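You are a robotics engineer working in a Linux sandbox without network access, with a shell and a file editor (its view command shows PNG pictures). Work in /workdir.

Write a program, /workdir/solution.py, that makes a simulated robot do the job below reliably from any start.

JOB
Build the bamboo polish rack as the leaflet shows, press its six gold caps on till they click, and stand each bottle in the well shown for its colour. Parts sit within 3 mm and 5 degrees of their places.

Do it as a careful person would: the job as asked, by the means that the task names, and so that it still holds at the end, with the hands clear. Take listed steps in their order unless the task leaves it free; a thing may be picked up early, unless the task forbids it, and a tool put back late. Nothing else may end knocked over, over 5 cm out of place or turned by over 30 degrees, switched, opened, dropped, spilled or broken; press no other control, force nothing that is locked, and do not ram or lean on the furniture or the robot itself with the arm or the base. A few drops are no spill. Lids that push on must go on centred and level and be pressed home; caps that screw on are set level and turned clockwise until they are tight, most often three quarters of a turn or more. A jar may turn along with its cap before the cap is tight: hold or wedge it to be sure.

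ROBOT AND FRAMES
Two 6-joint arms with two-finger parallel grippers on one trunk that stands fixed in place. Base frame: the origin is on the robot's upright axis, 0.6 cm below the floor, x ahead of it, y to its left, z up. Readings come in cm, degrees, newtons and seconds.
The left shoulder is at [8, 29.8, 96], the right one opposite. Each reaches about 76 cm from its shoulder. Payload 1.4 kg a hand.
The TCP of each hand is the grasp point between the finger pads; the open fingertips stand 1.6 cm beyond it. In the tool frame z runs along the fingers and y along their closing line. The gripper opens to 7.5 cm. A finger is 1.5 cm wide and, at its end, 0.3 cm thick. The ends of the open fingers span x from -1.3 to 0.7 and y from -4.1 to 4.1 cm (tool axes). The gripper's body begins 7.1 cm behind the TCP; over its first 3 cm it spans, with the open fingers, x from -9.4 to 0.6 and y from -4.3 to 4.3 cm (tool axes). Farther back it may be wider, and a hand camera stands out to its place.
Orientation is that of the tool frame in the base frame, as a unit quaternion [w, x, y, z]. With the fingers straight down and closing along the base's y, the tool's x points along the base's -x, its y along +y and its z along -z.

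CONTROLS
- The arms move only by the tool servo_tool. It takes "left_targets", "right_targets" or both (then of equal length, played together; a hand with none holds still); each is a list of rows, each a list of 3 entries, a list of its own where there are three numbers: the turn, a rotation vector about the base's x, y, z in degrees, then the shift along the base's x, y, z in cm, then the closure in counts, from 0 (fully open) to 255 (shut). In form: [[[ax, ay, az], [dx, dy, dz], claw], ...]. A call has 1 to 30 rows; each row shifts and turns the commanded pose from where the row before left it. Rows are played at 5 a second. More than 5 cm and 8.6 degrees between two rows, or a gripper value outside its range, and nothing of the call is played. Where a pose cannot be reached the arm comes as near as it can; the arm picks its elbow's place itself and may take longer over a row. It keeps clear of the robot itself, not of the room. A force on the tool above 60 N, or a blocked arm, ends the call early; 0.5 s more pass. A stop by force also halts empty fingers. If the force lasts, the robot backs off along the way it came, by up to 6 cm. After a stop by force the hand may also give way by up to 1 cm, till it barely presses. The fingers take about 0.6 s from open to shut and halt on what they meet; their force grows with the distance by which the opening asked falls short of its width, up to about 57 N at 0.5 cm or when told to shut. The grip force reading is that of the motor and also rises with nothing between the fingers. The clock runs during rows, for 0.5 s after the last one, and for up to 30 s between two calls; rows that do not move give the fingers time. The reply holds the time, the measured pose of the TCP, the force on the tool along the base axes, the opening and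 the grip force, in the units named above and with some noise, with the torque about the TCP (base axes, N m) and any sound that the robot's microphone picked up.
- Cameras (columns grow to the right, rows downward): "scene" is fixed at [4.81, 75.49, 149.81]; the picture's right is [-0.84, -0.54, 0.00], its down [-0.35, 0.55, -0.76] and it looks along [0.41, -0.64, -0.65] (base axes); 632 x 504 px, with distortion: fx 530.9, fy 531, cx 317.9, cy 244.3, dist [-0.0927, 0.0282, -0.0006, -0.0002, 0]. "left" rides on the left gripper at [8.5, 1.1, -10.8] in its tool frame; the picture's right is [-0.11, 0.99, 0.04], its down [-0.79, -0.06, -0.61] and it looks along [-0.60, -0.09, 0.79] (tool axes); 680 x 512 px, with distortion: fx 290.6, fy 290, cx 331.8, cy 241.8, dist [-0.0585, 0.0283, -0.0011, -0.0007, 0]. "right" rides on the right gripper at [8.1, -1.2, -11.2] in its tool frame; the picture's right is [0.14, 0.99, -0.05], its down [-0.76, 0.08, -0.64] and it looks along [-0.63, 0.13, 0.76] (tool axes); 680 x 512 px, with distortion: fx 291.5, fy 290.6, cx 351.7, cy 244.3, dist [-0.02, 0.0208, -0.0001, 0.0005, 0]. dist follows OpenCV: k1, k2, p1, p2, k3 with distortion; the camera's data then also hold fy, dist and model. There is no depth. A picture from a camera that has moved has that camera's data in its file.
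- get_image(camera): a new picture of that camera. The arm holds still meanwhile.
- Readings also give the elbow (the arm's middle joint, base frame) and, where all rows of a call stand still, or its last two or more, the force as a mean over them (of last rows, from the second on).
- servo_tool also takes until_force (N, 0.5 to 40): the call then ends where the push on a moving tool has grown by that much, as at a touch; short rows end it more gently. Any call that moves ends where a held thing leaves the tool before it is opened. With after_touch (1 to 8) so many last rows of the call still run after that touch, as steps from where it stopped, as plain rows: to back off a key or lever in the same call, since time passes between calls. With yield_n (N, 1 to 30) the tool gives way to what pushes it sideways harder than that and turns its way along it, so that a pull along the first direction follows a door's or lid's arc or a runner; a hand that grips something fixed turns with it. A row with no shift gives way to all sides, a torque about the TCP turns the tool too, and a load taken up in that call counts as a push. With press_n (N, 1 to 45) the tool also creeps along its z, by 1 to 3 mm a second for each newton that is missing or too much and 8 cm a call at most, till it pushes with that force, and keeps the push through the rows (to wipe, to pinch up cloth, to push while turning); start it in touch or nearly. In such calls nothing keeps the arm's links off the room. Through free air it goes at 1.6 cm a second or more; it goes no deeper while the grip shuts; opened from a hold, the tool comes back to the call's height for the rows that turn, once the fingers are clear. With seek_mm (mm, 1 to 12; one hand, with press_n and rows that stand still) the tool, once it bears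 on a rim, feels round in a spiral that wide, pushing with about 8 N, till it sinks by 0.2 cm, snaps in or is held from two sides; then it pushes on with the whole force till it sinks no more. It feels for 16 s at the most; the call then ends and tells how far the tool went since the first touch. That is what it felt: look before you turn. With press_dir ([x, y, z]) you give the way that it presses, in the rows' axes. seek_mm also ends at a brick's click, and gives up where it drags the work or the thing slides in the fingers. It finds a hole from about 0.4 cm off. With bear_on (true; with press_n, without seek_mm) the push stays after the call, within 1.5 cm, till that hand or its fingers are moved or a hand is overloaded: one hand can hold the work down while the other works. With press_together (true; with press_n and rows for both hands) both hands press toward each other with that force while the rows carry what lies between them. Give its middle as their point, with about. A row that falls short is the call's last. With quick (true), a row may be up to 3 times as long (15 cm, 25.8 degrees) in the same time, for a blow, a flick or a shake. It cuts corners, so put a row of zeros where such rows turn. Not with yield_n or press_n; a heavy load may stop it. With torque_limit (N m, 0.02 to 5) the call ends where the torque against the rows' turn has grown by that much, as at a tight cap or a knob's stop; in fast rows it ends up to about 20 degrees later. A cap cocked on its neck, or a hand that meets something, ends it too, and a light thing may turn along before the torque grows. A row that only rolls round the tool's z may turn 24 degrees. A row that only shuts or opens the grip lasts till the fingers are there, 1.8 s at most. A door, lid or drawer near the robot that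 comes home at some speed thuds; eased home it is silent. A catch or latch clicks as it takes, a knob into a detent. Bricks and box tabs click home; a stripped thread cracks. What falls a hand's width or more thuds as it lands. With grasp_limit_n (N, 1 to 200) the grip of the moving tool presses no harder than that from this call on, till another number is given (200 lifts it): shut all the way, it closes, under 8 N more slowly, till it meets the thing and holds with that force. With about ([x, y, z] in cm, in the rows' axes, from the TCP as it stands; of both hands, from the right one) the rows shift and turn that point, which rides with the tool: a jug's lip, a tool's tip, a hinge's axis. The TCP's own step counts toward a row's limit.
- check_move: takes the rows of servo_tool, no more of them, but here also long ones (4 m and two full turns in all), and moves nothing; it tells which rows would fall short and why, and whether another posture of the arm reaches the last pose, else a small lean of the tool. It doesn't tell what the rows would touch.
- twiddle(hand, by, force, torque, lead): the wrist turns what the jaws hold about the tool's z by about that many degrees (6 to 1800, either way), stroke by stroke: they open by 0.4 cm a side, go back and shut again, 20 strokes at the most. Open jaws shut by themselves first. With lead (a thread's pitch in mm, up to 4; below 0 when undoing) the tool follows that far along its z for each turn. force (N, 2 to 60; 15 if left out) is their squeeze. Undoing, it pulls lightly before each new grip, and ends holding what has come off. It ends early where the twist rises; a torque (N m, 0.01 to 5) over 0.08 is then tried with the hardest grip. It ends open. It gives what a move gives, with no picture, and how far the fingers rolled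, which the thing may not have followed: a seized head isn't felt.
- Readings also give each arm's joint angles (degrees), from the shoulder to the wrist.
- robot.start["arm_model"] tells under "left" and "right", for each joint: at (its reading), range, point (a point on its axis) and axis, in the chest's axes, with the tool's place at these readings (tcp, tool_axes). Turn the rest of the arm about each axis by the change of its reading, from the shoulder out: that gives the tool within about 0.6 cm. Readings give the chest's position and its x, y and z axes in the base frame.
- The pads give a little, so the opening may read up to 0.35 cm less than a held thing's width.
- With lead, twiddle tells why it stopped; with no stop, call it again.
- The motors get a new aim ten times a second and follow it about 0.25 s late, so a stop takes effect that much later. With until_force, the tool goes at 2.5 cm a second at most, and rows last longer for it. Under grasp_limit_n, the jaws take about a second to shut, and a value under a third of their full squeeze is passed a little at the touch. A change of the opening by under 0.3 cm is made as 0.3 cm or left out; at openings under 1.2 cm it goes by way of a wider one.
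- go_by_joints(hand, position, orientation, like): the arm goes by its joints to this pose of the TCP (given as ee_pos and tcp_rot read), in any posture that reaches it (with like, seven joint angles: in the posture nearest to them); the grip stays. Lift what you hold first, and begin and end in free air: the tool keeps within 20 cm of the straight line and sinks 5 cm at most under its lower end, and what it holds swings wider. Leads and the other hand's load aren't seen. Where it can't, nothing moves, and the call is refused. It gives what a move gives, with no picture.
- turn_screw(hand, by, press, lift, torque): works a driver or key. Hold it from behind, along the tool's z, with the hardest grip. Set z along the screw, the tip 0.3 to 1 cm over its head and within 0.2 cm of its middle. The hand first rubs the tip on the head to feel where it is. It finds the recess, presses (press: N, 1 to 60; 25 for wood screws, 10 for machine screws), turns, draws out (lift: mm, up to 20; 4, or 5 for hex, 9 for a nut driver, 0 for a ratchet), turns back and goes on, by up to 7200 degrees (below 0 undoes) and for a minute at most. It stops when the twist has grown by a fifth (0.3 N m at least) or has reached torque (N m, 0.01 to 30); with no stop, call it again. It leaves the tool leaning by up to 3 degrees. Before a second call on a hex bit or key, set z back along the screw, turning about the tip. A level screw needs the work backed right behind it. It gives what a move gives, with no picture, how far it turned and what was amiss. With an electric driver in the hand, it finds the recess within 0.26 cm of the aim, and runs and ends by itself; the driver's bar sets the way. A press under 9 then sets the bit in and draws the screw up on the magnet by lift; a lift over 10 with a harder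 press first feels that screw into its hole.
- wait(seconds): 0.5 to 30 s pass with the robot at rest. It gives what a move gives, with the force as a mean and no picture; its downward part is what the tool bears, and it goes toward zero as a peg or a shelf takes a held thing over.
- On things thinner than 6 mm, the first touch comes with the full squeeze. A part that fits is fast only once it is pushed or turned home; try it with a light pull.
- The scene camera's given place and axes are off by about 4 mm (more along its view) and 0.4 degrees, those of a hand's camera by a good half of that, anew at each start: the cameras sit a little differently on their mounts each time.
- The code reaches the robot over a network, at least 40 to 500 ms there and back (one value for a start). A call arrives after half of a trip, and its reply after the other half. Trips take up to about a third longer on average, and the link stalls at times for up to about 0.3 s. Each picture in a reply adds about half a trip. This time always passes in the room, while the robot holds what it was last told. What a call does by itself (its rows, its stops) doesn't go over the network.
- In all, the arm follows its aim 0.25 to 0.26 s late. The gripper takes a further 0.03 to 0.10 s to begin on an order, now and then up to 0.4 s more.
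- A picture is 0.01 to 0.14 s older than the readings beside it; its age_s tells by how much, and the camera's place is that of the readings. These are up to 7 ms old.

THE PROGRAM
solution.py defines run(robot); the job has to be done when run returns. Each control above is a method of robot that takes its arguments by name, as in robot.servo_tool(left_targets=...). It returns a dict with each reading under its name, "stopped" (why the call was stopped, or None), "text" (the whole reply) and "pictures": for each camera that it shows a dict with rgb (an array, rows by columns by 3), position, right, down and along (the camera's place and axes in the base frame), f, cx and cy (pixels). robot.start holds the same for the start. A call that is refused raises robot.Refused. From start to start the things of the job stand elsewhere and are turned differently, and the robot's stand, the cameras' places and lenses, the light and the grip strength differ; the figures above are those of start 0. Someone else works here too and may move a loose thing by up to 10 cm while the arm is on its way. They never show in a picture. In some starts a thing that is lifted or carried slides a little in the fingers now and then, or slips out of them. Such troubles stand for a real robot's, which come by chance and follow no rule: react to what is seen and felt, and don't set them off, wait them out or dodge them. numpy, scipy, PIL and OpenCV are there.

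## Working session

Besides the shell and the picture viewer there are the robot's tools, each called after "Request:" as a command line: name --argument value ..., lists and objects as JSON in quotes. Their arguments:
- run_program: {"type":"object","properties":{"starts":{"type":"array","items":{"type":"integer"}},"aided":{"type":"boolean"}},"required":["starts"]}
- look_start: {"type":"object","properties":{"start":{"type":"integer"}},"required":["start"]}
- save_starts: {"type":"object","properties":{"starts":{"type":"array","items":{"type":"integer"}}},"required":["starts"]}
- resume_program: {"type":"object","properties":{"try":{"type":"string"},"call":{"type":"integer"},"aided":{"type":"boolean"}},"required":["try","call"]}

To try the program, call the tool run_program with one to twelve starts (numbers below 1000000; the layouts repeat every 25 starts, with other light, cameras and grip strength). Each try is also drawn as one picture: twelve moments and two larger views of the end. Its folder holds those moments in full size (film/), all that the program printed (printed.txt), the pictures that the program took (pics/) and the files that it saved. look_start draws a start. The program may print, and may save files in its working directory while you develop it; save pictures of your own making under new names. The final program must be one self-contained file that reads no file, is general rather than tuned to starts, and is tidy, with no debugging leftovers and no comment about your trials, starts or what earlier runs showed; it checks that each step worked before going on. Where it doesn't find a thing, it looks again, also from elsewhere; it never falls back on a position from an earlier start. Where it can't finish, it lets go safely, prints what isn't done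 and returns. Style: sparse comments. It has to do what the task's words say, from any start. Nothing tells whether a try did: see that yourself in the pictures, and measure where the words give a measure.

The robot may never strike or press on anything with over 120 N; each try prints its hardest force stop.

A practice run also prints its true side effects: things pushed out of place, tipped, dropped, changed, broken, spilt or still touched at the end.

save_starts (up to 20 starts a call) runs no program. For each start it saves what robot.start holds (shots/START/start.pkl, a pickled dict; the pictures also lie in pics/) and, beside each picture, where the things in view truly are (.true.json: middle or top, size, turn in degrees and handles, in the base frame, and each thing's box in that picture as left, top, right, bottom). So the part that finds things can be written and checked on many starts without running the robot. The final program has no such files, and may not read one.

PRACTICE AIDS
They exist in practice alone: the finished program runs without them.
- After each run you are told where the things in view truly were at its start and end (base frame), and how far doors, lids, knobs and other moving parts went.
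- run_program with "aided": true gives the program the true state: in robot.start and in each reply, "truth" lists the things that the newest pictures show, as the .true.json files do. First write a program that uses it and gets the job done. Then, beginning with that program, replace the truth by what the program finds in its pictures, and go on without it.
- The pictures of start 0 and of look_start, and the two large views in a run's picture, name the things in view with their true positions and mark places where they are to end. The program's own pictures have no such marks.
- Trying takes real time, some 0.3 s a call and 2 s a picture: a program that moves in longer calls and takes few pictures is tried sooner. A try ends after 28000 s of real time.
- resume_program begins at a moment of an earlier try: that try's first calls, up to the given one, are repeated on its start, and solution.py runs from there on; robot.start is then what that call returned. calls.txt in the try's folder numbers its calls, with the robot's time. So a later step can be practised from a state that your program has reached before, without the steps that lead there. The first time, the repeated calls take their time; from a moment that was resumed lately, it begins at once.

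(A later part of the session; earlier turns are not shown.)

```bash
cd /workdir && ls && wc -l parts/*.py && cat build.py && cat parts/a_math.py parts/b_shapes.py
```

```text
build.py
ed.py
lib.py
log.sh
mkcal.py
mont.py
off.py
ov.py
parts
pics
runs
shots
solution.py
src
start0
t1.py
t10.py
t11.py
t12.py
t13.py
t14.py
t15.py
t16.py
t17.py
t18.py
t19.py
t2.py
t20.py
t21.py
t22.py
t23.py
t24.py
t25.py
t26.py
t27.py
t28.py
t29.py
t3.py
t30.py
t31.py
t32.py
t4.py
t5.py
t6.py
t7.py
t8.py
t9.py
tab.py
v
x_cal.py
x_job.py
x_press.py
x_survey.py
  194 parts/a_math.py
  135 parts/b_shapes.py
  121 parts/c_view.py
  438 parts/d_world.py
   93 parts/e_leaflet.py
  212 parts/f_arm.py
  176 parts/g_survey.py
  155 parts/h_plan.py
  107 parts/i_fit.py
  139 parts/j_job.py
   75 parts/z_dev.py
 1845 total
import glob,sys
def source(dev=True):
    s=''.join(open(f).read() for f in sorted(glob.glob('/workdir/parts/[a-y]_*.py')))
    if dev: return s+open('/workdir/parts/z_dev.py').read()
    return ''.join(l for l in s.splitlines(True) if not l.rstrip().endswith('# dev'))
if __name__=='__main__':
    a=sys.argv[1:]
    s=source('final' not in a)
    for x in a:
        if x.endswith('.py'): s+=open(x).read()
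        elif '=' in x: s+=x+'\n'
    open('/workdir/solution.py','w').write(s); compile(s,'solution.py','exec'); print(len(s.splitlines()),'lines')
"""Builds the bamboo polish rack, clicks its caps on and fills its wells as the leaflet shows.

Units are cm, degrees and newtons. The world frame is the base frame lowered to the table top.
"""
import itertools

import cv2
import numpy as np
from scipy import ndimage
from scipy.optimize import linear_sum_assignment
from scipy.spatial import cKDTree
from scipy.spatial.transform import Rotation


# ---------------------------------------------------------------- geometry

UP = np.array([0.0, 0.0, 1.0])
RAD = np.pi / 180


def rot(v):
    return cv2.Rodrigues(np.asarray(v, float) * RAD)[0]


def rotvec(R):
    return Rotation.from_matrix(R).as_rotvec() / RAD


def rx(a):
    c, s = np.cos(a * RAD), np.sin(a * RAD)
    return np.array([[1, 0, 0], [0, c, -s], [0, s, c]])


def ry(a):
    c, s = np.cos(a * RAD), np.sin(a * RAD)
    return np.array([[c, 0, s], [0, 1, 0], [-s, 0, c]])


def rz(a):
    c, s = np.cos(a * RAD), np.sin(a * RAD)
    return np.array([[c, -s, 0], [s, c, 0], [0, 0, 1]])


def pose(R=None, p=(0, 0, 0)):
    T = np.eye(4)
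    if R is not None:
        T[:3, :3] = R
    T[:3, 3] = p
    return T


def shift(x, y, z):
    return pose(None, (x, y, z))


def about(R, point):
    return pose(R, point - R @ point)


def raised(T, height):
    return shift(0, 0, height) @ T


def inv(T):
    return pose(T[:3, :3].T, -T[:3, :3].T @ T[:3, 3])


def apply(T, points):
    return np.asarray(points, float) @ T[:3, :3].T + T[:3, 3]


def apply_all(poses, points):
    return points @ poses[:, :3, :3].transpose(0, 2, 1) + poses[:, None, :3, 3]


def unit(v):
    v = np.asarray(v, float)
    return v / (np.linalg.norm(v, axis=-1, keepdims=True) + 1e-12)


def wrap(angle, period=360.0):
    return (angle + period / 2) % period - period / 2


def yaw_of(T):
    return np.arctan2(T[1, 0], T[0, 0]) / RAD


def lean_of(T):
    return np.arccos(np.clip(T[2, 2], -1, 1)) / RAD


def nudge(twist):
    """The pose for a small motion: rotation vector, then shift."""
    return pose(rot(twist[:3]), twist[3:])


def nudges(twists):
    poses = np.tile(np.eye(4), (len(twists), 1, 1))
    poses[:, :3, :3] = Rotation.from_rotvec(twists[:, :3] * RAD).as_matrix()
    poses[:, :3, 3] = twists[:, 3:]
    return poses


def twist_of(T):
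    return np.r_[rotvec(T[:3, :3]), T[:3, 3]]


def adjoint(T):
    """Turns a twist in the frame T into the same motion in the frame that T is given in."""
    R, (x, y, z) = T[:3, :3], T[:3, 3]
    A = np.zeros((6, 6))
    A[:3, :3] = A[3:, 3:] = R
    A[3:, :3] = RAD * np.array([[0, -z, y], [z, 0, -x], [-y, x, 0]]) @ R
    return A


def blend(A, B, share):
    return A @ nudge(twist_of(inv(A) @ B) * share)


def lattice(*axes):
    return np.stack(np.meshgrid(*axes, indexing="ij"), -1).reshape(-1, len(axes)).astype(float)


# ---------------------------------------------------------------- arm kinematics

SIGN = {"left": 1.0, "right": -1.0}
UPPER_ARM, FOREARM, WRIST, HAND, HAND_OFFSET, ELBOW_BEND = 26.4, 25.23, 7.39, 16.66, 4.42, 13.76
LOW_LIMIT = np.array([-100, -40, 22, -86, -85, -115.0])
HIGH_LIMIT = np.array([100, 110, 165, 86, 85, 115.0])


def mount_of(hand):
    return np.array([6.0, 30.0 * SIGN[hand], 96.0])


def links(hand, q):
    """Frames of upper arm, forearm, wrist, hand and tool; q is azimuth, shoulder, elbow, pitch, yaw, roll."""
    upper = pose(rz(q[0]), mount_of(hand)) @ pose(ry(q[1]), (2.0, 0, 0))
    fore = upper @ pose(ry(q[2] - ELBOW_BEND), (0, 0, UPPER_ARM))
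    wrist = fore @ pose(ry(q[3] + ELBOW_BEND), (0, 0, FOREARM))
    palm = wrist @ pose(rx(q[4]) @ rz(q[5]), (0, 0, WRIST))
    return upper, fore, wrist, palm, palm @ shift(HAND_OFFSET, 0, HAND)


def fk(hand, q):
    return links(hand, q)[-1]


def jacobian(hand, q):
    """The twist about the arm's mount that a degree of each joint gives the tool."""
    upper, fore, wrist, palm, _ = np.array(links(hand, q))[:, :3]
    axes = np.array([UP, upper[:, 1], fore[:, 1], wrist[:, 1], wrist[:, 0], palm[:, 2]])
    points = np.array([mount_of(hand), upper[:, 3], fore[:, 3], wrist[:, 3], palm[:, 3], palm[:, 3]]) - mount_of(hand)
    return np.hstack([axes, np.cross(points, axes) * RAD]).T


def ik(hand, T):
    w = apply(T, (-HAND_OFFSET, 0, -HAND)) - mount_of(hand)
    azimuth = np.arctan2(w[1], w[0]) / RAD
    M = rz(-azimuth) @ T[:3, :3]
    pitch = np.arctan2(M[0, 2], M[2, 2]) % (2 * np.pi)
    r, z = np.hypot(w[0], w[1]) - 2.0 - WRIST * np.sin(pitch), w[2] - WRIST * np.cos(pitch)
    cosine = (r * r + z * z - UPPER_ARM ** 2 - FOREARM ** 2) / (2 * UPPER_ARM * FOREARM)
    if abs(cosine) >= 1:
        return None
    bend = np.arccos(cosine)
    shoulder = (np.arctan2(r, z) - np.arctan2(FOREARM * np.sin(bend), UPPER_ARM + FOREARM * cosine)) / RAD
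    elbow = bend / RAD + ELBOW_BEND
    return np.array([azimuth, shoulder, elbow, pitch / RAD - shoulder - elbow,
                     np.arcsin(np.clip(-M[1, 2], -1, 1)) / RAD, np.arctan2(M[1, 0], M[1, 1]) / RAD])


def within_limits(q, margin=0.0):
    return q is not None and np.minimum(q - LOW_LIMIT, HIGH_LIMIT - q).min() > margin


def gravity_load(q):
    """Torque of the arm's own weight on the shoulder, elbow, pitch and yaw joints, in kg m."""
    upper, fore, pitch, yaw = np.array([q[1], q[1] + q[2] - ELBOW_BEND, q[1] + q[2] + q[3], q[4]]) * RAD
    wrist = 0.144 * np.sin(pitch)
    elbow = wrist + 0.505 * np.sin(fore)
    return np.array([elbow + 0.845 * np.sin(upper), elbow, wrist, 0.08 * np.sin(yaw) * np.cos(pitch)])


def tool_rot(heading, tilt, roll=0.0):
    """Fingers down, then tilted so that they point toward the heading."""
    return rz(heading) @ ry(180 - tilt) @ rz(roll)


def read_pose(reply, hand):
    w, x, y, z = reply[hand + "_tcp_rot"]
    return pose(Rotation.from_quat([x, y, z, w]).as_matrix(), reply[hand + "_ee_pos"])


# ---------------------------------------------------------------- the parts, at their nominal size

BASE_TOP, SLOT_FLOOR, SLOT_X = 1.7, 0.7, 9.4
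ROW_Y, STEP_TOP, PEG_HEIGHT, PEG_RADIUS = (-5.0, 0.0, 5.0), (2.8, 5.4, 8.0), 1.95, 0.3
SHELF_TOP, WELL_FLOOR, WELL_X = 1.2, 0.3, (-5.0, 0.0, 5.0)
HOLDER_TOP = 0.5
PAD = 1.0


def line(a, b):
    a, b = np.array(a, float), np.array(b, float)
    count = max(2, int(np.linalg.norm(b - a) / 0.7))
    along = (np.arange(count)[:, None] + 0.5) / count * 0.92 + 0.04
    return np.hstack([a + along * (b - a), np.tile(unit(b - a), (count, 1))])


def loop(corners):
    return np.vstack([line(a, b) for a, b in zip(corners, np.roll(corners, 1, 0))])


def prism(corners, depth):
    corners = np.array(corners, float)
    return np.vstack([loop(corners), loop(corners + depth)] + [line(c, c + depth) for c in corners])


def oblong(half_x, half_y, z=0.0, x=0.0):
    return [(x - half_x, -half_y, z), (x + half_x, -half_y, z), (x + half_x, half_y, z), (x - half_x, half_y, z)]


def ring(centre, radius, count):
    a = np.arange(count) * 2 * np.pi / count
    return np.c_[np.array(centre) + radius * np.c_[np.cos(a), np.sin(a), 0 * a], -np.sin(a), np.cos(a), 0 * a]


class Shape:
    """A kind of part: boxes and turned pieces, its sharp edges, inner points by paint, and the ways it can rest."""

    def __init__(self, name, period, core, rests, boxes=(), turned=(), edges=()):
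        self.name, self.period, self.core, self.rests = name, period, core, rests
        self.edges = np.vstack([np.zeros((0, 6)), *edges])
        self.turned = [(np.array([0, y, 0.0]), np.array(profile)) for y, profile in turned]
        solids = [(*low, *high, False) for low, high in boxes]
        for (_, y, _), profile in self.turned:
            r = profile[:, 0].max()
            solids.append((-r, y - r, profile[0, 1], r, y + r, profile[-1, 1], True))
        solids = np.array(solids, float)
        self.centres, self.halves = (solids[:, :3] + solids[:, 3:6]) / 2, (solids[:, 3:6] - solids[:, :3]) / 2
        self.is_round = solids[:, 6] > 0
        self.hulls = [lattice(*zip(low, high)) for low, high in boxes]
        self.hulls += [np.vstack([ring(foot + UP * z, r, 8)[:, :3] for r, z in profile]) for foot, profile in self.turned]
        self.skin = np.vstack(self.hulls + [self.edges[::2, :3]])
        self.middle = (self.skin.min(0) + self.skin.max(0)) / 2
        self.radius = np.linalg.norm(self.skin - self.middle, axis=1).max()

    def outline(self, eye):
        """Points and tangents on the edges and on the silhouette as seen from the eye."""
        found = [self.edges]
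        for foot, profile in self.turned:
            sight = unit(eye - foot - UP * profile[:, 1].mean())
            across = unit([-sight[1], sight[0] + 1e-6, 0])
            k = np.diff(profile[:, 1]).argmax()
            for side in (-across, across):
                found.append(line(*(foot + r * side + z * UP for r, z in profile[k:k + 2])))
            count = int(3 + 4 * profile[k, 0]) if len(self.turned) > 1 else 11
            a = (np.arange(2 * count)[:, None] + 0.5) * np.pi / count
            out = np.cos(a) * across + np.sin(a) * np.cross(sight, across)
            flat = np.hypot(out[:, 0], out[:, 1])
            r, z = profile[(np.c_[flat, out[:, 2]] @ profile.T).argmax(1)].T
            found.append(np.c_[foot + np.c_[out[:, :2] * (r / flat)[:, None], z], np.cross(out, sight)])
        found = np.vstack(found)
        return found[:, :3], found[:, 3:]

    def blocks(self, points, eye):
        """Which points have this shape between them and the eye."""
        start = points[:, None] - self.centres
        way = (eye - points)[:, None] + 1e-9
        halves = self.halves - np.where(self.is_round, 0.15 * self.halves[:, 0], 0.03)[:, None]
        halves[self.is_round, 2] -= 0.2 * self.halves[self.is_round, 0]
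        a, b = (-halves - start) / way, (halves - start) / way
        enter, leave = np.maximum(np.minimum(a, b).max(2), 0), np.minimum(np.maximum(a, b).min(2), 1)
        nearest = np.clip(-(start * way)[..., :2].sum(2) / (way[..., :2] ** 2).sum(2), enter, leave)
        passes = np.linalg.norm((start + nearest[..., None] * way)[..., :2], axis=2) > halves[:, 0]
        return ((leave > enter) & ~(passes & self.is_round)).any(1)

    def distance(self, points):
        d = np.abs(points[:, None] - self.centres)
        d[:, self.is_round, 0] = np.hypot(d[:, self.is_round, 0], d[:, self.is_round, 1])
        d[:, self.is_round, 1] = 0
        d -= self.halves
        return (np.linalg.norm(np.maximum(d, 0), axis=2) + np.minimum(d.max(2), 0)).min(1)


def make_side():
    outline, boxes, pegs, core = [(-0.6, 7.5, 0), (-0.6, -7.5, 0)], [], [], []
    for y, top in zip(ROW_Y, STEP_TOP):
        outline += [(-0.6, y - 2.5, top), (-0.6, y + 2.5, top)]
        boxes.append(((-0.6, y - 2.5, 0), (0.6, 7.5, top)))
        pegs.append((y, [(PEG_RADIUS, top), (PEG_RADIUS, top + PEG_HEIGHT - 0.1), (PEG_RADIUS - 0.1, top + PEG_HEIGHT)]))
        core += [(0, y + dy, z) for dy in (-2.2, -0.7, 0.7, 2.2) for z in np.arange(top - 0.3, 1, -2.2)]
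        core.append((0, y, top + 1.6))
    lying = [pose(ry(a), (0, 0, 0.6)) for a in (-90, 90)]
    return Shape("side", 360, {"wood": np.array(core)}, [shift(0, 0, HOLDER_TOP), pose()] + lying,
                 boxes, pegs, [prism(outline, (1.2, 0, 0))])


SIDE = make_side()
BASE = Shape("base", 180, {"wood": lattice(np.linspace(-11.2, 11.2, 8), np.linspace(-8.4, 8.4, 6), [1.3])}, [pose()],
             [((-11.8, -9, 0), (11.8, 9, BASE_TOP))], (),
             [prism(oblong(11.8, 9), (0, 0, BASE_TOP))] + [loop(oblong(0.655, 7.56, BASE_TOP, x)) for x in (-SLOT_X, SLOT_X)])
SHELF = Shape("shelf", 180, {"wood": lattice(np.linspace(-10.4, 10.4, 12), (-2, 2), [0.8])}, [pose()],
              [((-10.8, -2.35, 0), (10.8, 2.35, SHELF_TOP))], (),
              [prism(oblong(10.8, 2.35), (0, 0, SHELF_TOP))] + [ring((x, 0, SHELF_TOP), 0.345, 8) for x in (-SLOT_X, SLOT_X)]
              + [ring((x, 0, SHELF_TOP), 1.515, 14) for x in WELL_X])
CAP = Shape("cap", 0, {"wood": np.vstack([ring((0, 0, z), 0.35, 4)[:, :3] for z in (0.5, 1.0)])},
            [pose(), pose(rx(180), (0, 0, 1.55)), pose(ry(90), (0, 0, 0.8))],
            turned=[(0, [(0.8, 0), (0.8, 1.1), (0.64, 1.38), (0.3, 1.52), (0, 1.55)])])
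BOTTLE = Shape("bottle", 0, {"dark": np.vstack([ring((0, 0, z), 0.35, 4)[:, :3] for z in (4.3, 5.1)]),
                             "colour": np.vstack([ring((0, 0, z), 1.0, 5)[:, :3] for z in (0.8, 2.0)])},
               [pose(), pose(ry(90), (0, 0, 1.4))],
               turned=[(0, [(1.25, 0), (1.4, 0.25), (1.4, 2.9), (1.2, 3.35), (0.8, 3.6)]), (0, [(0.8, 3.85), (0.7, 6.9)])],
               edges=[ring((0, 0, 6.95), 0.56, 8)])
HOLDER_RAILS = Shape("rails", 180, {}, [], [((-1.3, -5.0, -0.5), (1.3, 5.0, 1.1))])


def finger_pieces(width):
    """Convex pieces of the gripper in the tool frame."""
    levels = [(1.6, -0.5, 0.3), (-1.0, -2.3, 0.75), (-5.3, -7.1, 2.4), (-7.1, -8.6, 2.4)]
    pieces = []
    for side in (-1, 1):
        slices = [side * np.array([0, width / 2, 0]) + [(0.6, 0, z), (0.6, side * out, z), (far, 0, z), (far, side * out, z)]
                  for z, far, out in levels]
        pieces += [np.vstack(pair) for pair in zip(slices, slices[1:])]
    return pieces + [lattice((-9.4, 0.6), (-4.6, 4.6), (-6.2, -10.5))]
```

```bash
cd /workdir && cat parts/c_view.py parts/d_world.py
```

```text
# ---------------------------------------------------------------- pictures

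class View:
    """One picture from a hand camera, with the joint readings that it was taken at."""

    def __init__(self, hand, picture, q, width):
        self.hand, self.q, self.width = hand, q, width
        self.focal = np.array([picture["f"], picture.get("fy", picture["f"])])
        self.centre = np.array([picture["cx"], picture["cy"]])
        self.dist = np.array(picture.get("dist", np.zeros(5)), float)
        self.rgb = np.asarray(picture["rgb"], np.uint8)
        self.size = np.array(self.rgb.shape[1::-1])
        self.play = np.zeros(6)
        self.pose = self.clear = self.barely_clear = self.grey = None
        self.cache = {}

    def project(self, points):
        """Pixels of points given in the camera's frame."""
        z = np.maximum(points[..., 2], 0.05)
        x, y = points[..., 0] / z, points[..., 1] / z
        r = np.minimum(x * x + y * y, 4)
        k1, k2, p1, p2 = self.dist[:4]
        gain = 1 + k1 * r + k2 * r * r + np.clip(2 * (p1 * y + p2 * x), -0.1, 0.1)
        return np.stack([x * gain + p2 * r, y * gain + p1 * r], -1) * self.focal + self.centre

    def pixels(self, points):
        return self.project(apply(inv(self.pose), points))

    def rays(self, uv):
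        camera = np.array([[self.focal[0], 0, self.centre[0]], [0, self.focal[1], self.centre[1]], [0, 0, 1]])
        flat = cv2.undistortPoints(np.asarray(uv, float).reshape(-1, 1, 2), camera, self.dist)[:, 0]
        return np.c_[flat, np.ones(len(flat))]

    def cover(self, hulls, grow):
        """Mask of convex pieces given in the camera's frame."""
        mask = np.zeros(self.rgb.shape[:2], np.uint8)
        for hull in hulls:
            if hull[:, 2].min() > 1:
                cv2.fillConvexPoly(mask, cv2.convexHull(self.project(hull).round().astype(np.int32)), 1)
        return cv2.dilate(mask, np.ones((2 * grow + 1, 2 * grow + 1), np.uint8)) > 0

    def hide_gripper(self, camera_in_tool):
        pieces = finger_pieces(self.width) + [lattice((-8, -0.5), (-4, 4), (-10, -14))]
        uncovered = ~self.cover([apply(inv(camera_in_tool), piece) for piece in pieces], 0)
        margin = cv2.distanceTransform(np.pad(uncovered[1:-1, 1:-1], 1).astype(np.uint8), cv2.DIST_C, 3)
        self.clear, self.barely_clear = margin > 4, margin > 1

    def at(self, image, uv, *layer):
        column, row = (np.clip(uv[..., k] + 0.5, 0, self.size[k] - 1).astype(int) for k in (0, 1))
        return image[(*layer, row, column)]

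    def kept(self, key, make):
        if key not in self.cache:
            self.cache[key] = make()
        return self.cache[key]

    def smooth(self):
        return self.kept("smooth", lambda: cv2.GaussianBlur(self.rgb.astype(np.float32), (0, 0), 0.7))

    def tones(self):
        """Logarithms of red to green, green to blue and brightness."""
        def make():
            r, g, b = cv2.split(np.log(self.smooth() + 4))
            return np.dstack([r - g, g - b, np.maximum(np.maximum(r, g), b)])
        return self.kept("tones", make)

    def paint(self, name):
        """1 where the picture shows that paint, -1 where it doesn't, 0 where the gripper is in the way."""
        def make():
            red, yellow, light = cv2.split(self.tones() - self.grey.astype(np.float32))
            tint = np.hypot(red, yellow)
            dark = (light < -0.6) & (tint < 0.25 - 0.15 * np.minimum(light + 1, 0))
            if name == "wood":
                match = (red > 0.03) & (red < 0.55) & (yellow > 0.2) & (red + yellow > 0.36) & (yellow > 0.9 * red)
            elif name == "dark":
                # From overhead, a bottle's coloured top hides its black cap.
                below = ring((0, 0, -100), 48, 24)[:, :3] @ self.pose[:3, :3]
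                return (2 * dark.astype(np.int8) - 1) * (self.clear & ~self.cover([np.maximum(below, (-999, -999, 5))], 0))
            elif name == "table":
                match = (tint < 0.13) & (light > -0.55) & (light < 0.35)
            else:
                match = ~dark
            return (2 * match.astype(np.int8) - 1) * self.clear
        return self.kept(name, make)

    def votes(self, name, points, mask):
        uv = self.pixels(points)
        return self.at(self.paint(name), uv).astype(int) * self.at(mask, uv)

    def edge_distances(self):
        """For six directions of an edge's normal, the distance to the nearest such edge."""
        def make():
            dx, dy = (cv2.Sobel(self.smooth(), cv2.CV_32F, *order) for order in ((1, 0), (0, 1)))
            rows, columns = np.nonzero(cv2.Canny(dx.astype(np.int16), dy.astype(np.int16), 35, 70, L2gradient=True))
            dx, dy = dx[rows, columns], dy[rows, columns]
            angle = np.arctan2(2 * (dx * dy).sum(1), (dx * dx - dy * dy).sum(1)) / 2 / RAD
            maps = np.ones((6, *self.rgb.shape[:2]), np.uint8)
            for k, layer in enumerate(maps):
                alike = np.abs(wrap(angle - 30 * k, 180)) < 27
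                layer[rows[alike], columns[alike]] = 0
                layer[:] = np.minimum(4 * cv2.distanceTransform(layer, cv2.DIST_L2, 3), 255)
            return maps
        return self.kept("edges", make)

    def find_edges(self, uv, normal, reach):
        """Offset along each normal to the most likely edge within reach, and whether there is one."""
        steps = np.arange(-np.ceil(reach.max()) - 1, np.ceil(reach.max()) + 1.01, 0.5)
        spots = uv[:, None] + steps[:, None] * normal[:, None]
        profile = 0
        for aside in (-1.2, 0, 1.2):
            spot = (spots + aside * (normal[:, None, ::-1] * (1, -1))).astype(np.float32)
            profile = profile + cv2.remap(self.smooth(), spot, None, cv2.INTER_CUBIC, borderMode=cv2.BORDER_REPLICATE) / 3
        slope = np.linalg.norm(profile[:, 2:] - profile[:, :-2], axis=2)
        before, here, after, steps = slope[:, :-2], slope[:, 1:-1], slope[:, 2:], steps[2:-2]
        peak = (here >= before) & (here > after) & (here > 6) & (np.abs(steps) <= reach[:, None])
        score = peak * np.minimum(here, 25) * np.exp(-0.5 * (steps / (0.6 * reach[:, None])) ** 2)
        best = np.arange(len(uv)), score.argmax(1)
        bend = np.minimum(before[best] - 2 * here[best] + after[best], -1e-6)
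        return steps[best[1]] + np.clip(0.25 * (before[best] - after[best]) / bend, -0.5, 0.5), score[best] > 0


# ---------------------------------------------------------------- what is where

RESTING = np.array([0.15, 0.15, 0, 0, 0, 0.02])


def on_table(reach, turn):
    """Uncertainty of a thing that lies flat, as a twist in level axes."""
    return RESTING + (0, 0, turn, reach, reach, 0)


class Thing:
    """A part. Its pose is kept relative to its carrier: the table (None), a hand (its name) or the base."""

    def __init__(self, shape, index):
        self.shape, self.slots = shape, slice(index, index + 6)
        self.carrier = self.local = self.fit = self.colour = None
        self.in_holder = self.lost = False


class World:
    """A Kalman filter over the arms' kinematic errors and the poses of the parts, fed by edges in the pictures."""

    HEIGHT, SCALE, STAND_LIMIT, FIXED = 0, 1, 2, 59
    ARM = {"left": slice(3, 31), "right": slice(31, 59)}
    OFFSET, SAG, STAND, MOUNT, PLAY = slice(0, 6), slice(6, 10), slice(10, 16), slice(16, 22), slice(22, 28)
    ARM_DOUBT = np.array([0.7, 1, 1, 4, 3, 3, 0.3, 0.5, 2, 3, 0.3, 0.6, 0.5, 1.5, 1.5, 1.0,
                          0.25, 0.25, 0.25, 0.2, 0.2, 0.3, 0.12, 0.05, 0.05, 0.1, 0.14, 0.14])

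    def __init__(self, brackets, table_height):
        self.brackets, self.things, self.grey = brackets, [], {}
        self.furniture, self.right_limit = [], -50.0
        self.x = np.zeros(self.FIXED)
        self.x[:3] = table_height, 0.96, 8.9
        self.P = np.diag(np.r_[1.5, 0.03, 0.3, self.ARM_DOUBT, self.ARM_DOUBT] ** 2)
        for hand in SIGN:
            self.x[self.ARM[hand]][self.SAG] = 0.4, 0.6, 3.8, 6.0
            # However the joints err, the fingertips are read to within about a centimetre.
            A = self.arm_jacobians(hand, np.array([0, 20, 95, 65, 0, 0]))[0][3:]
            A[:, self.HEIGHT] = 0
            self.P -= self.P @ A.T @ np.linalg.solve(A @ self.P @ A.T + 0.5 * np.eye(3), A @ self.P)
        self.first_doubt = self.P.copy()

    @property
    def scale(self):
        return self.x[self.SCALE]

    def joint_errors(self, hand, q):
        """Offsets, sag, and a misplaced stand, which the joints follow only up to a limit."""
        errors = self.x[self.ARM[hand]]
        stand = np.linalg.solve(jacobian(hand, q), errors[self.STAND])
        stand /= max(1, np.abs(stand).max() / self.x[self.STAND_LIMIT])
        return errors[self.OFFSET] + errors[self.PLAY] + stand + (0, *errors[self.SAG] * gravity_load(q), 0)

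    def links(self, hand, q):
        return raised(np.array(links(hand, q + self.joint_errors(hand, q))), -self.x[self.HEIGHT])

    def tool(self, hand, q):
        """Where the tool truly is at these joint readings."""
        return self.links(hand, q)[-1]

    def joints(self, hand, T, rounds=2):
        """The readings at which the tool truly is at T, or None out of reach."""
        q = true = ik(hand, raised(T, self.x[self.HEIGHT]))
        if not within_limits(true, -1):
            return None
        for _ in range(rounds):
            q = true - self.joint_errors(hand, np.maximum(q, LOW_LIMIT - 4))
        return q

    def bracket(self, hand):
        return self.brackets[hand] @ nudge(self.x[self.ARM[hand]][self.MOUNT])

    def arm_jacobians(self, hand, q):
        """Twists of the tool and of the camera, each in its own frame, for a change of each state."""
        tool = self.tool(hand, q)
        J = np.zeros((6, len(self.P)))
        for k in [self.HEIGHT, *range(self.FIXED)[self.ARM[hand]]]:
            self.x[k] += 1e-4
            D = inv(tool) @ self.tool(hand, q)
            self.x[k] -= 1e-4
            J[:, k] = np.array([D[2, 1] / RAD, D[0, 2] / RAD, D[1, 0] / RAD, *D[:3, 3]]) / 1e-4
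        camera = adjoint(inv(self.bracket(hand))) @ J
        camera[:, self.ARM[hand]][:, self.MOUNT] = np.eye(6)
        return J, camera

    def all(self, shape):
        return [thing for thing in self.things if thing.shape is shape]

    def place_of(self, thing, tool=None):
        if thing.carrier is None:
            return thing.local
        return (tool if thing.carrier in SIGN else thing.carrier.local) @ thing.local

    def middle_of(self, thing):
        return apply(self.place_of(thing), thing.shape.middle * self.scale)

    def standing(self):
        return [thing for thing in self.things if thing.carrier not in SIGN and not thing.lost]

    def fixtures(self):
        return [(PLATFORM, shift(0, 0, -self.x[self.HEIGHT])), (WALL, shift(0, self.right_limit, 0))] + self.furniture

    def add(self, shape, T, doubt):
        thing = Thing(shape, len(self.P))
        self.P = np.pad(self.P, (0, 6))
        self.things.append(thing)
        self.put(thing, None, T, doubt)
        return thing

    def put(self, thing, carrier, local, doubt):
        thing.carrier, thing.local, thing.lost, thing.in_holder = carrier, local, False, False
        self.P[thing.slots] = self.P[:, thing.slots] = 0
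        self.loosen(thing, doubt)

    def loosen(self, thing, doubt, pivot=None):
        """Adds uncertainty, given as a twist along the carrier's axes about the pivot."""
        A = adjoint(inv(thing.local) @ shift(*(thing.local[:3, 3] if pivot is None else pivot))) * doubt
        self.P[thing.slots, thing.slots] += A @ A.T

    def fade(self, factor):
        """Trusts all that was learnt that many times less, though no less than at the start."""
        self.P = self.P * factor
        A = np.eye(len(self.P))[:self.FIXED]
        self.P -= self.P @ A.T @ np.linalg.solve(A @ self.P @ A.T + self.first_doubt / (1 - 1 / factor), A @ self.P)

    def age(self, held):
        """Lets old pictures count for less, and allows for a slip of the held part."""
        drift = np.r_[0, 0, 0, self.ARM_DOUBT, self.ARM_DOUBT] * 0.004
        self.P[:self.FIXED, :self.FIXED] += np.diag(drift ** 2)
        for thing in self.standing():
            self.loosen(thing, np.array([0.02, 0.02, 0.03, 0.015, 0.015, 0.002]) * (0.4 if thing.carrier else 1))
        if held:
            self.loosen(held, np.array([0.05, 0.5, 0.05, 0.04, 0.005, 0.04]), np.zeros(3))

    def carried(self, thing, tool_J):
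        """The twist that a change of each state gives a part by way of its carrier."""
        if thing.carrier in SIGN:
            return adjoint(inv(thing.local)) @ tool_J
        A = np.zeros((6, len(self.P)))
        if thing.carrier:
            A[:, thing.carrier.slots] = adjoint(inv(thing.local))
        return A

    def hand_over(self, thing, carrier, hand, q):
        """Passes a part to or from the hand, keeping what is known of its pose."""
        tool, tool_J = self.tool(hand, q), self.arm_jacobians(hand, q)[0]
        T, F = self.place_of(thing, tool), np.eye(len(self.P))
        F[thing.slots] += self.carried(thing, tool_J)
        thing.carrier, thing.local, thing.in_holder = carrier, np.eye(4), False
        thing.local = inv(self.place_of(thing, tool)) @ T
        F[thing.slots] -= self.carried(thing, tool_J)
        self.P = F @ self.P @ F.T

    def reframe(self, thing, turn):
        """Turns a symmetrical part's frame within it."""
        F = np.eye(len(self.P))
        F[thing.slots, thing.slots] = adjoint(inv(turn))
        thing.local, self.P = thing.local @ turn, F @ self.P @ F.T

    def constrain(self, thing, local, free, doubt, pivot):
        """Moves a part to where its contacts put it; only along the free axes does the earlier uncertainty stay."""
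        A, F = adjoint(inv(local) @ shift(*pivot)), np.eye(len(self.P))
        F[thing.slots, thing.slots] = (A * free) @ np.linalg.inv(A)
        thing.local, self.P = local, F @ self.P @ F.T
        self.loosen(thing, np.array(doubt), pivot)

    def locate(self, view):
        """Sets the view's camera pose from the present calibration."""
        self.x[self.ARM[view.hand]][self.PLAY] = view.play
        view.pose = self.tool(view.hand, view.q) @ self.bracket(view.hand)
        view.grey = self.grey.get(view.hand)
        if view.clear is None:
            view.hide_gripper(self.bracket(view.hand))

    def hidden(self, points, eye, placed):
        out = np.zeros(len(points), bool)
        rays = unit(points - eye)
        for shape, T in placed:
            to_middle = apply(T, shape.middle * self.scale) - eye
            near = (to_middle @ to_middle - (rays @ to_middle) ** 2 < shape.radius ** 2) & ~out
            if near.any():
                out[near] = shape.blocks(apply(inv(T), points[near]) / self.scale, apply(inv(T), eye) / self.scale)
        return out

    def visible_outline(self, view, shape, T, placed, held=False):
        """Local points, pixels and pixel normals of the edges that the view should show."""
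< truncated lines 310-318 >
...gents[keep])) - uv)[:, ::-1] * (1, -1)
        return points, uv, normal

    def agreement(self, shape, poses, views, outlines=None, blur=3.0, masks=None):
        """How well each pose agrees with the paint in the views and, given outlines, with their edges."""
        paint = {name: np.zeros((2, len(poses))) for name in shape.core}
        edge = np.zeros((2, len(poses)))
        for k, view in enumerate(views):
            seen = inv(view.pose) @ poses
            for name, points in shape.core.items():
                uv = view.project(apply_all(seen, points * self.scale))
                votes = view.at(view.paint(name), uv) * (view.at(masks[k], uv) if masks else 1)
                paint[name] += votes.mean(1), np.abs(votes).mean(1)
            if outlines and len(outlines[k][0]):
                points, _, normal = outlines[k]
                uv = view.project(apply_all(seen, points))
                layer = np.round(np.arctan2(normal[:, 1], normal[:, 0]) / RAD / 30).astype(int) % 6
                clear = view.at(view.clear, uv)
                near = np.maximum(0, 1 - view.at(view.edge_distances(), uv, layer) / (4 * blur))
                edge[0] += np.where(clear, near, 0.3).sum(1)
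                edge[1] += len(points)
        return np.min([votes / (count + 0.1) for votes, count in paint.values()], 0), edge[0] / (edge[1] + 1)

    def settle(self, shape, T, spread, views, placed=(), masks=None, count=400, rounds=5):
        """Samples poses round T, ever closer, for the one that agrees best. Gives it with both agreements."""
        random = np.random.default_rng(0)
        mean, weigh = np.zeros(6), np.linalg.inv(spread + 1e-8 * np.eye(6))
        for _ in range(rounds):
            centre = T @ nudge(mean)
            outlines = [self.visible_outline(view, shape, centre, [(shape, centre), *placed]) for view in views]
            outlines = [[part[::1 + len(part) // 90] for part in outline] for outline in outlines]
            twists = mean + random.standard_normal((count, 6)) @ np.linalg.cholesky(spread + 1e-8 * np.eye(6)).T
            twists[0] = mean
            nearest = min(np.linalg.norm(view.pose[:3, 3] - centre[:3, 3]) for view in views)
            blur = np.clip(1.5 * self.scatter(shape, spread) * views[0].focal[0] / nearest, 3, 40)
            paint, edge = self.agreement(shape, T @ nudges(twists), views, outlines, blur, masks)
            score = 0.5 * paint + edge - 0.002 * ((twists @ weigh) * twists).sum(1)
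            best = twists[np.argsort(-score)[:count // 16]]
            mean, spread = best[0], (best - best[0]).T @ (best - best[0]) / len(best) * 0.6 + 0.02 * spread
        paint, edge = self.agreement(shape, (T @ nudge(mean))[None], views, outlines, 3.0, masks)
        return T @ nudge(mean), paint[0], edge[0]

    @staticmethod
    def scatter(shape, spread):
        """Roughly how far the points of a shape stray under this covariance of its twist."""
        points = shape.skin[::1 + len(shape.skin) // 12] * (1 if shape.period else UP)
        rows = np.concatenate([np.cross(points[:, None], np.eye(3)) * RAD, np.tile(np.eye(3), (len(points), 1, 1))], 2)
        return np.sqrt(max(((rows @ spread) * rows).sum() / len(points) / 2, 0))

    def track(self, view):
        """Observes a picture. Where parts don't fit, it tries again, doubting first the arm, then those parts."""
        def snapshot():
            return self.x.copy(), self.P.copy(), [(thing.local, thing.fit) for thing in self.things], view.pose, view.play

        def restore(state):
            self.x, self.P, view.pose, view.play = state[0].copy(), state[1].copy(), *state[3:]
            for thing, (local, fit) in zip(self.things, state[2]):
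                thing.local, thing.fit = local, fit

        before = snapshot()
        quality = self.observe(view)
        best = snapshot()
        for doubt_arm in (True, False):
            misfits = [thing for thing in self.things if thing.fit is not None and thing.fit < (0.55 if thing.shape.period else 0.35)]
            if not misfits or doubt_arm and quality > 0.65:
                continue
            restore(before)
            if doubt_arm:
                self.fade(6)
            else:
                for thing in misfits:
                    if thing.carrier in SIGN:
                        self.loosen(thing, np.array([1, 5, 1, 0.4, 0.05, 0.4]), PAD * UP)
                    else:
                        self.loosen(thing, np.array([1.5, 1.5, 0.5, 0.1, 0.1, 0.15]) if thing.carrier or thing.in_holder else on_table(0.6, 3))
            other = self.observe(view, 4 if doubt_arm else 1)
            note("  retrack", doubt_arm, [t.shape.name for t in misfits], quality, other)  # dev
            if other > quality and np.mean([thing.fit or 0 for thing in misfits]) > 0.15 + np.mean([best[2][self.things.index(thing)][1] for thing in misfits]):
                quality, best = other, snapshot()
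            restore(best)

    def observe(self, view, slack=1):
        """Corrects arm and parts by one picture. Each part's fit becomes the share of its edges that were found."""
        hand = view.hand
        play = np.arange(self.FIXED)[self.ARM[hand]][self.PLAY]
        self.P[play] = self.P[:, play] = 0
        self.P[play, play] = (slack * self.ARM_DOUBT[self.PLAY]) ** 2
        self.locate(view)
        tool_J, camera_J = self.arm_jacobians(hand, view.q)
        present = [thing for thing in self.things if not thing.lost and (thing.carrier == hand or thing.carrier not in SIGN)]
        prior_x, prior_places = self.x.copy(), [thing.local for thing in self.things]
        for thing in self.things:
            thing.fit = None

        def assume(change):
            self.x = prior_x + change[:self.FIXED]
            for thing, local in zip(self.things, prior_places):
                thing.local = local @ nudge(change[thing.slots])
            tool = self.tool(hand, view.q)
            view.pose, view.play = tool @ self.bracket(hand), self.x[play]
            places = {thing: self.place_of(thing, tool) for thing in present}
            solids = [(thing.shape, T) for thing, T in places.items()]
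            return places, solids + self.furniture + [(HOLDER_RAILS, T) for thing, T in places.items() if thing.in_holder]

        def relative_jacobian(thing):
            A = self.carried(thing, tool_J) - adjoint(inv(places[thing]) @ view.pose) @ camera_J
            A[:, thing.slots] += np.eye(6)
            return A

        change, doubt = np.zeros(len(self.P)), self.P
        places, solids = assume(change)
        shown = {}
        for thing in present:
            if np.linalg.norm(places[thing][:3, 3] - view.pose[:3, 3]) < 58:
                count = len(self.visible_outline(view, thing.shape, places[thing], solids, thing.carrier == hand)[0])
                if count >= (25 if thing.shape.period else 8):
                    shown[thing] = count
        reach = {}
        for thing in sorted(shown, key=shown.get, reverse=True):
            A = relative_jacobian(thing)
            spread = A @ doubt @ A.T
            zoom = view.focal[0] / np.linalg.norm(apply(places[thing], thing.shape.middle) - view.pose[:3, 3])
            reach[thing] = 2.5 * self.scatter(thing.shape, spread) * zoom
            if reach[thing] > 8:
                others = [solid for solid in solids if solid[1] is not places[thing] or solid[0] is HOLDER_RAILS]
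                T, paint, edge = self.settle(thing.shape, places[thing], spread, [view], others, count=800, rounds=7)
                if edge > 0.4:
                    noise = np.diag(np.repeat([(2 / zoom / thing.shape.radius / RAD) ** 2, (1 / zoom) ** 2], 3))
                    gain = doubt @ A.T @ np.linalg.inv(spread + noise)
                    change, doubt = change + gain @ twist_of(inv(places[thing]) @ T), doubt - gain @ A @ doubt
                    places, solids = assume(change)

        rounds = 5 if max(reach.values(), default=0) > 4 else 3
        information = np.zeros_like(self.P)
        for step in range(rounds):
            blocks = []
            for thing in shown:
                points, uv, normal = self.visible_outline(view, thing.shape, places[thing], solids, thing.carrier == hand)
                points, uv, normal = (part[lone_edges(uv, normal)] for part in (points, uv, normal))
                if len(points) < 6:
                    continue
                span = max(2.0, np.clip(reach[thing], 3, 7) * 0.65 ** step)
                offset, found = view.find_edges(uv, normal, np.full(len(uv), span))
                thing.fit = np.mean(found & (np.abs(offset) < 1.2))
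                if step >= rounds - 1 and thing.fit < 0.3:
                    continue
                seen = inv(view.pose) @ places[thing]
                moved = view.project(apply(seen, points[:, None] + 0.01 * np.eye(3))) - uv[:, None]
                slope = (moved * normal[:, None]).sum(2) / 0.01
                rows = np.c_[np.cross(points, slope) * RAD, slope, (slope * points).sum(1) / self.scale]
                A = np.vstack([relative_jacobian(thing), np.eye(len(self.P))[self.SCALE]])
                noise = span / 4 * (1.5 if thing.shape.period else 2.5) * max(1, found.sum() / 50) ** 0.5
                blocks.append((A, rows[found], offset[found] + rows[found] @ (A @ change), span / 3.5, noise))
            for _ in range(3):
                information, pull = np.zeros_like(self.P), np.zeros(len(self.P))
                for A, rows, target, soft, noise in blocks:
                    weight = 1 / (1 + ((target - rows @ (A @ change)) / soft) ** 2) / noise ** 2
                    information += A.T @ ((rows.T * weight) @ rows) @ A
                    pull += A.T @ (rows.T @ (weight * target))
                change = np.linalg.solve(np.eye(len(pull)) + self.P @ information, self.P @ pull)
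            places, solids = assume(change)
        P = np.linalg.solve(np.eye(len(change)) + self.P @ information, self.P)
        self.P = (P + P.T) / 2
        counts = {thing: min(count, 80) for thing, count in shown.items() if thing.fit is not None}
        return sum(thing.fit * count for thing, count in counts.items()) / max(1, sum(counts.values()))

    def search(self, shape, views, rests, most, cells, spread=(0.3, 0.3, 3, 0.4, 0.4, 0.1), least=(0.3, 0.55)):
        """Poses of up to so many parts of this shape, over these spots of the table, that no known part accounts for."""
        placed = [(thing.shape, self.place_of(thing)) for thing in self.standing()] + self.furniture * (shape is CAP)
        masks = [~view.cover([apply(inv(view.pose) @ T, hull * self.scale) for other, T in placed for hull in other.hulls], 2)
                 for view in views]
        heart = next(iter(shape.core.values())).mean(0) * self.scale
        guesses = []
        for rest in rests:
            rest = pose(rest[:3, :3], rest[:3, 3] * self.scale)
            spots = cells
            for name, core in list(shape.core.items())[:None if rest[2, 2] > 0.9 else 1]:
                height = UP * apply(rest, core.mean(0) * self.scale)[2]
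                votes = np.array([view.votes(name, spots + height, mask) for view, mask in zip(views, masks)])
                spots = spots[votes.sum(0) > 0.2 * np.abs(votes).sum(0) + min(1.0, 0.3 * len(views))]
            spots = spots + UP * apply(rest, heart)[2]
            spots = np.random.default_rng(0).permutation(spots)[:4000]
            period = shape.period if abs(rest[2, 2]) > 0.9 else 360
            for yaw in np.arange(0, period or 1, 6 if shape.period else 15):
                R = rz(yaw) @ rest[:3, :3]
                poses = np.tile(pose(R), (len(spots), 1, 1))
                poses[:, :3, 3] = spots - R @ heart
                guesses.append(poses)
        guesses = np.concatenate(guesses)
        guesses = guesses[self.plausible(shape, guesses, views, masks)]
        paint = self.agreement(shape, guesses, views, masks=masks)[0]
        corners = apply_all(guesses, shape.skin[::1 + len(shape.skin) // 8])
        tried = []
        core = np.vstack(list(shape.core.values())) * self.scale
        while len(tried) < 12 + 6 * most and len(paint) and paint.max() > 0.3:
            k = paint.argmax()
            A = adjoint(pose(guesses[k][:3, :3].T)) * spread
            near = self.best_views(views, guesses[k])
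            T, _, edge = result = self.settle(shape, guesses[k], A @ A.T, near, placed, masks, 160, 3)
            if edge > least[1] - 0.15:
                T, _, edge = result = self.settle(shape, T, A @ A.T / 3, near, placed, masks, 160, 4)
            tried.append(result)
            paint[np.linalg.norm(corners - corners[k], axis=2).max(1) < 1.0 + 0.1 * shape.radius] = -1
            if edge > 0.7:
                inside = shape.distance(apply_all(inv(T) @ guesses, core).reshape(-1, 3) / self.scale) < 0.4
                paint[inside.reshape(len(guesses), -1).mean(1) > 0.3] = -1
        found = []
        for T, paint, edge in sorted(tried, key=lambda result: -0.5 * result[1] - result[2]):
            apart = all(other.distance(apply(inv(U) @ T, core) / self.scale).min() > 0.1
                        for other, U in placed + [(shape, U) for U, _ in found])
            if paint > least[0] and edge > least[1] + 0.4 * max(0, 0.8 - paint) and apart and len(found) < most:
                found.append((T, 0.5 * paint + edge))
        return found

    def plausible(self, shape, guesses, views, masks):
        """Indices of the best guesses by a quick test of a few inner points."""
        name, core = next(iter(shape.core.items()))
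        order = np.argsort(-np.linalg.norm(core - core.mean(0), axis=1))
        keep, misses = np.arange(len(guesses)), np.zeros(len(guesses))
        for tested, point in enumerate(core[order] * self.scale):
            spots = guesses[keep, :3, :3] @ point + guesses[keep, :3, 3]
            misses[keep] += sum(view.votes(name, spots, mask) for view, mask in zip(views, masks)) < 0
            keep = keep[misses[keep] <= 2 + 0.15 * tested]
        return keep[np.argsort(misses[keep] + np.random.default_rng(0).random(len(keep)))[:6000]]

    @staticmethod
    def best_views(views, T):
        """The nearest few views of a place, and a spread of the others."""
        showing = [view for view in views if view.at(view.clear, view.pixels(T[:3, 3]))] or views
        showing = sorted(showing, key=lambda view: np.linalg.norm(view.pose[:3, 3] - T[:3, 3]))
        return showing[:3] + showing[3:11][::1 + len(showing) // 8]


def lone_edges(uv, normal):
    """Leaves out edges that run so close beside another that the picture merges them."""
    keep = np.ones(len(uv), bool)
    if len(uv) > 1:
        a, b = cKDTree(uv).query_pairs(12, output_type="ndarray").T
        gap = np.abs(((uv[a] - uv[b]) * normal[a]).sum(1))
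        twins = (np.abs((normal[a] * normal[b]).sum(1)) > 0.985) & (gap > 0.8) & (gap < 2.8)
        keep[a[twins]] = keep[b[twins]] = False
    return keep
```

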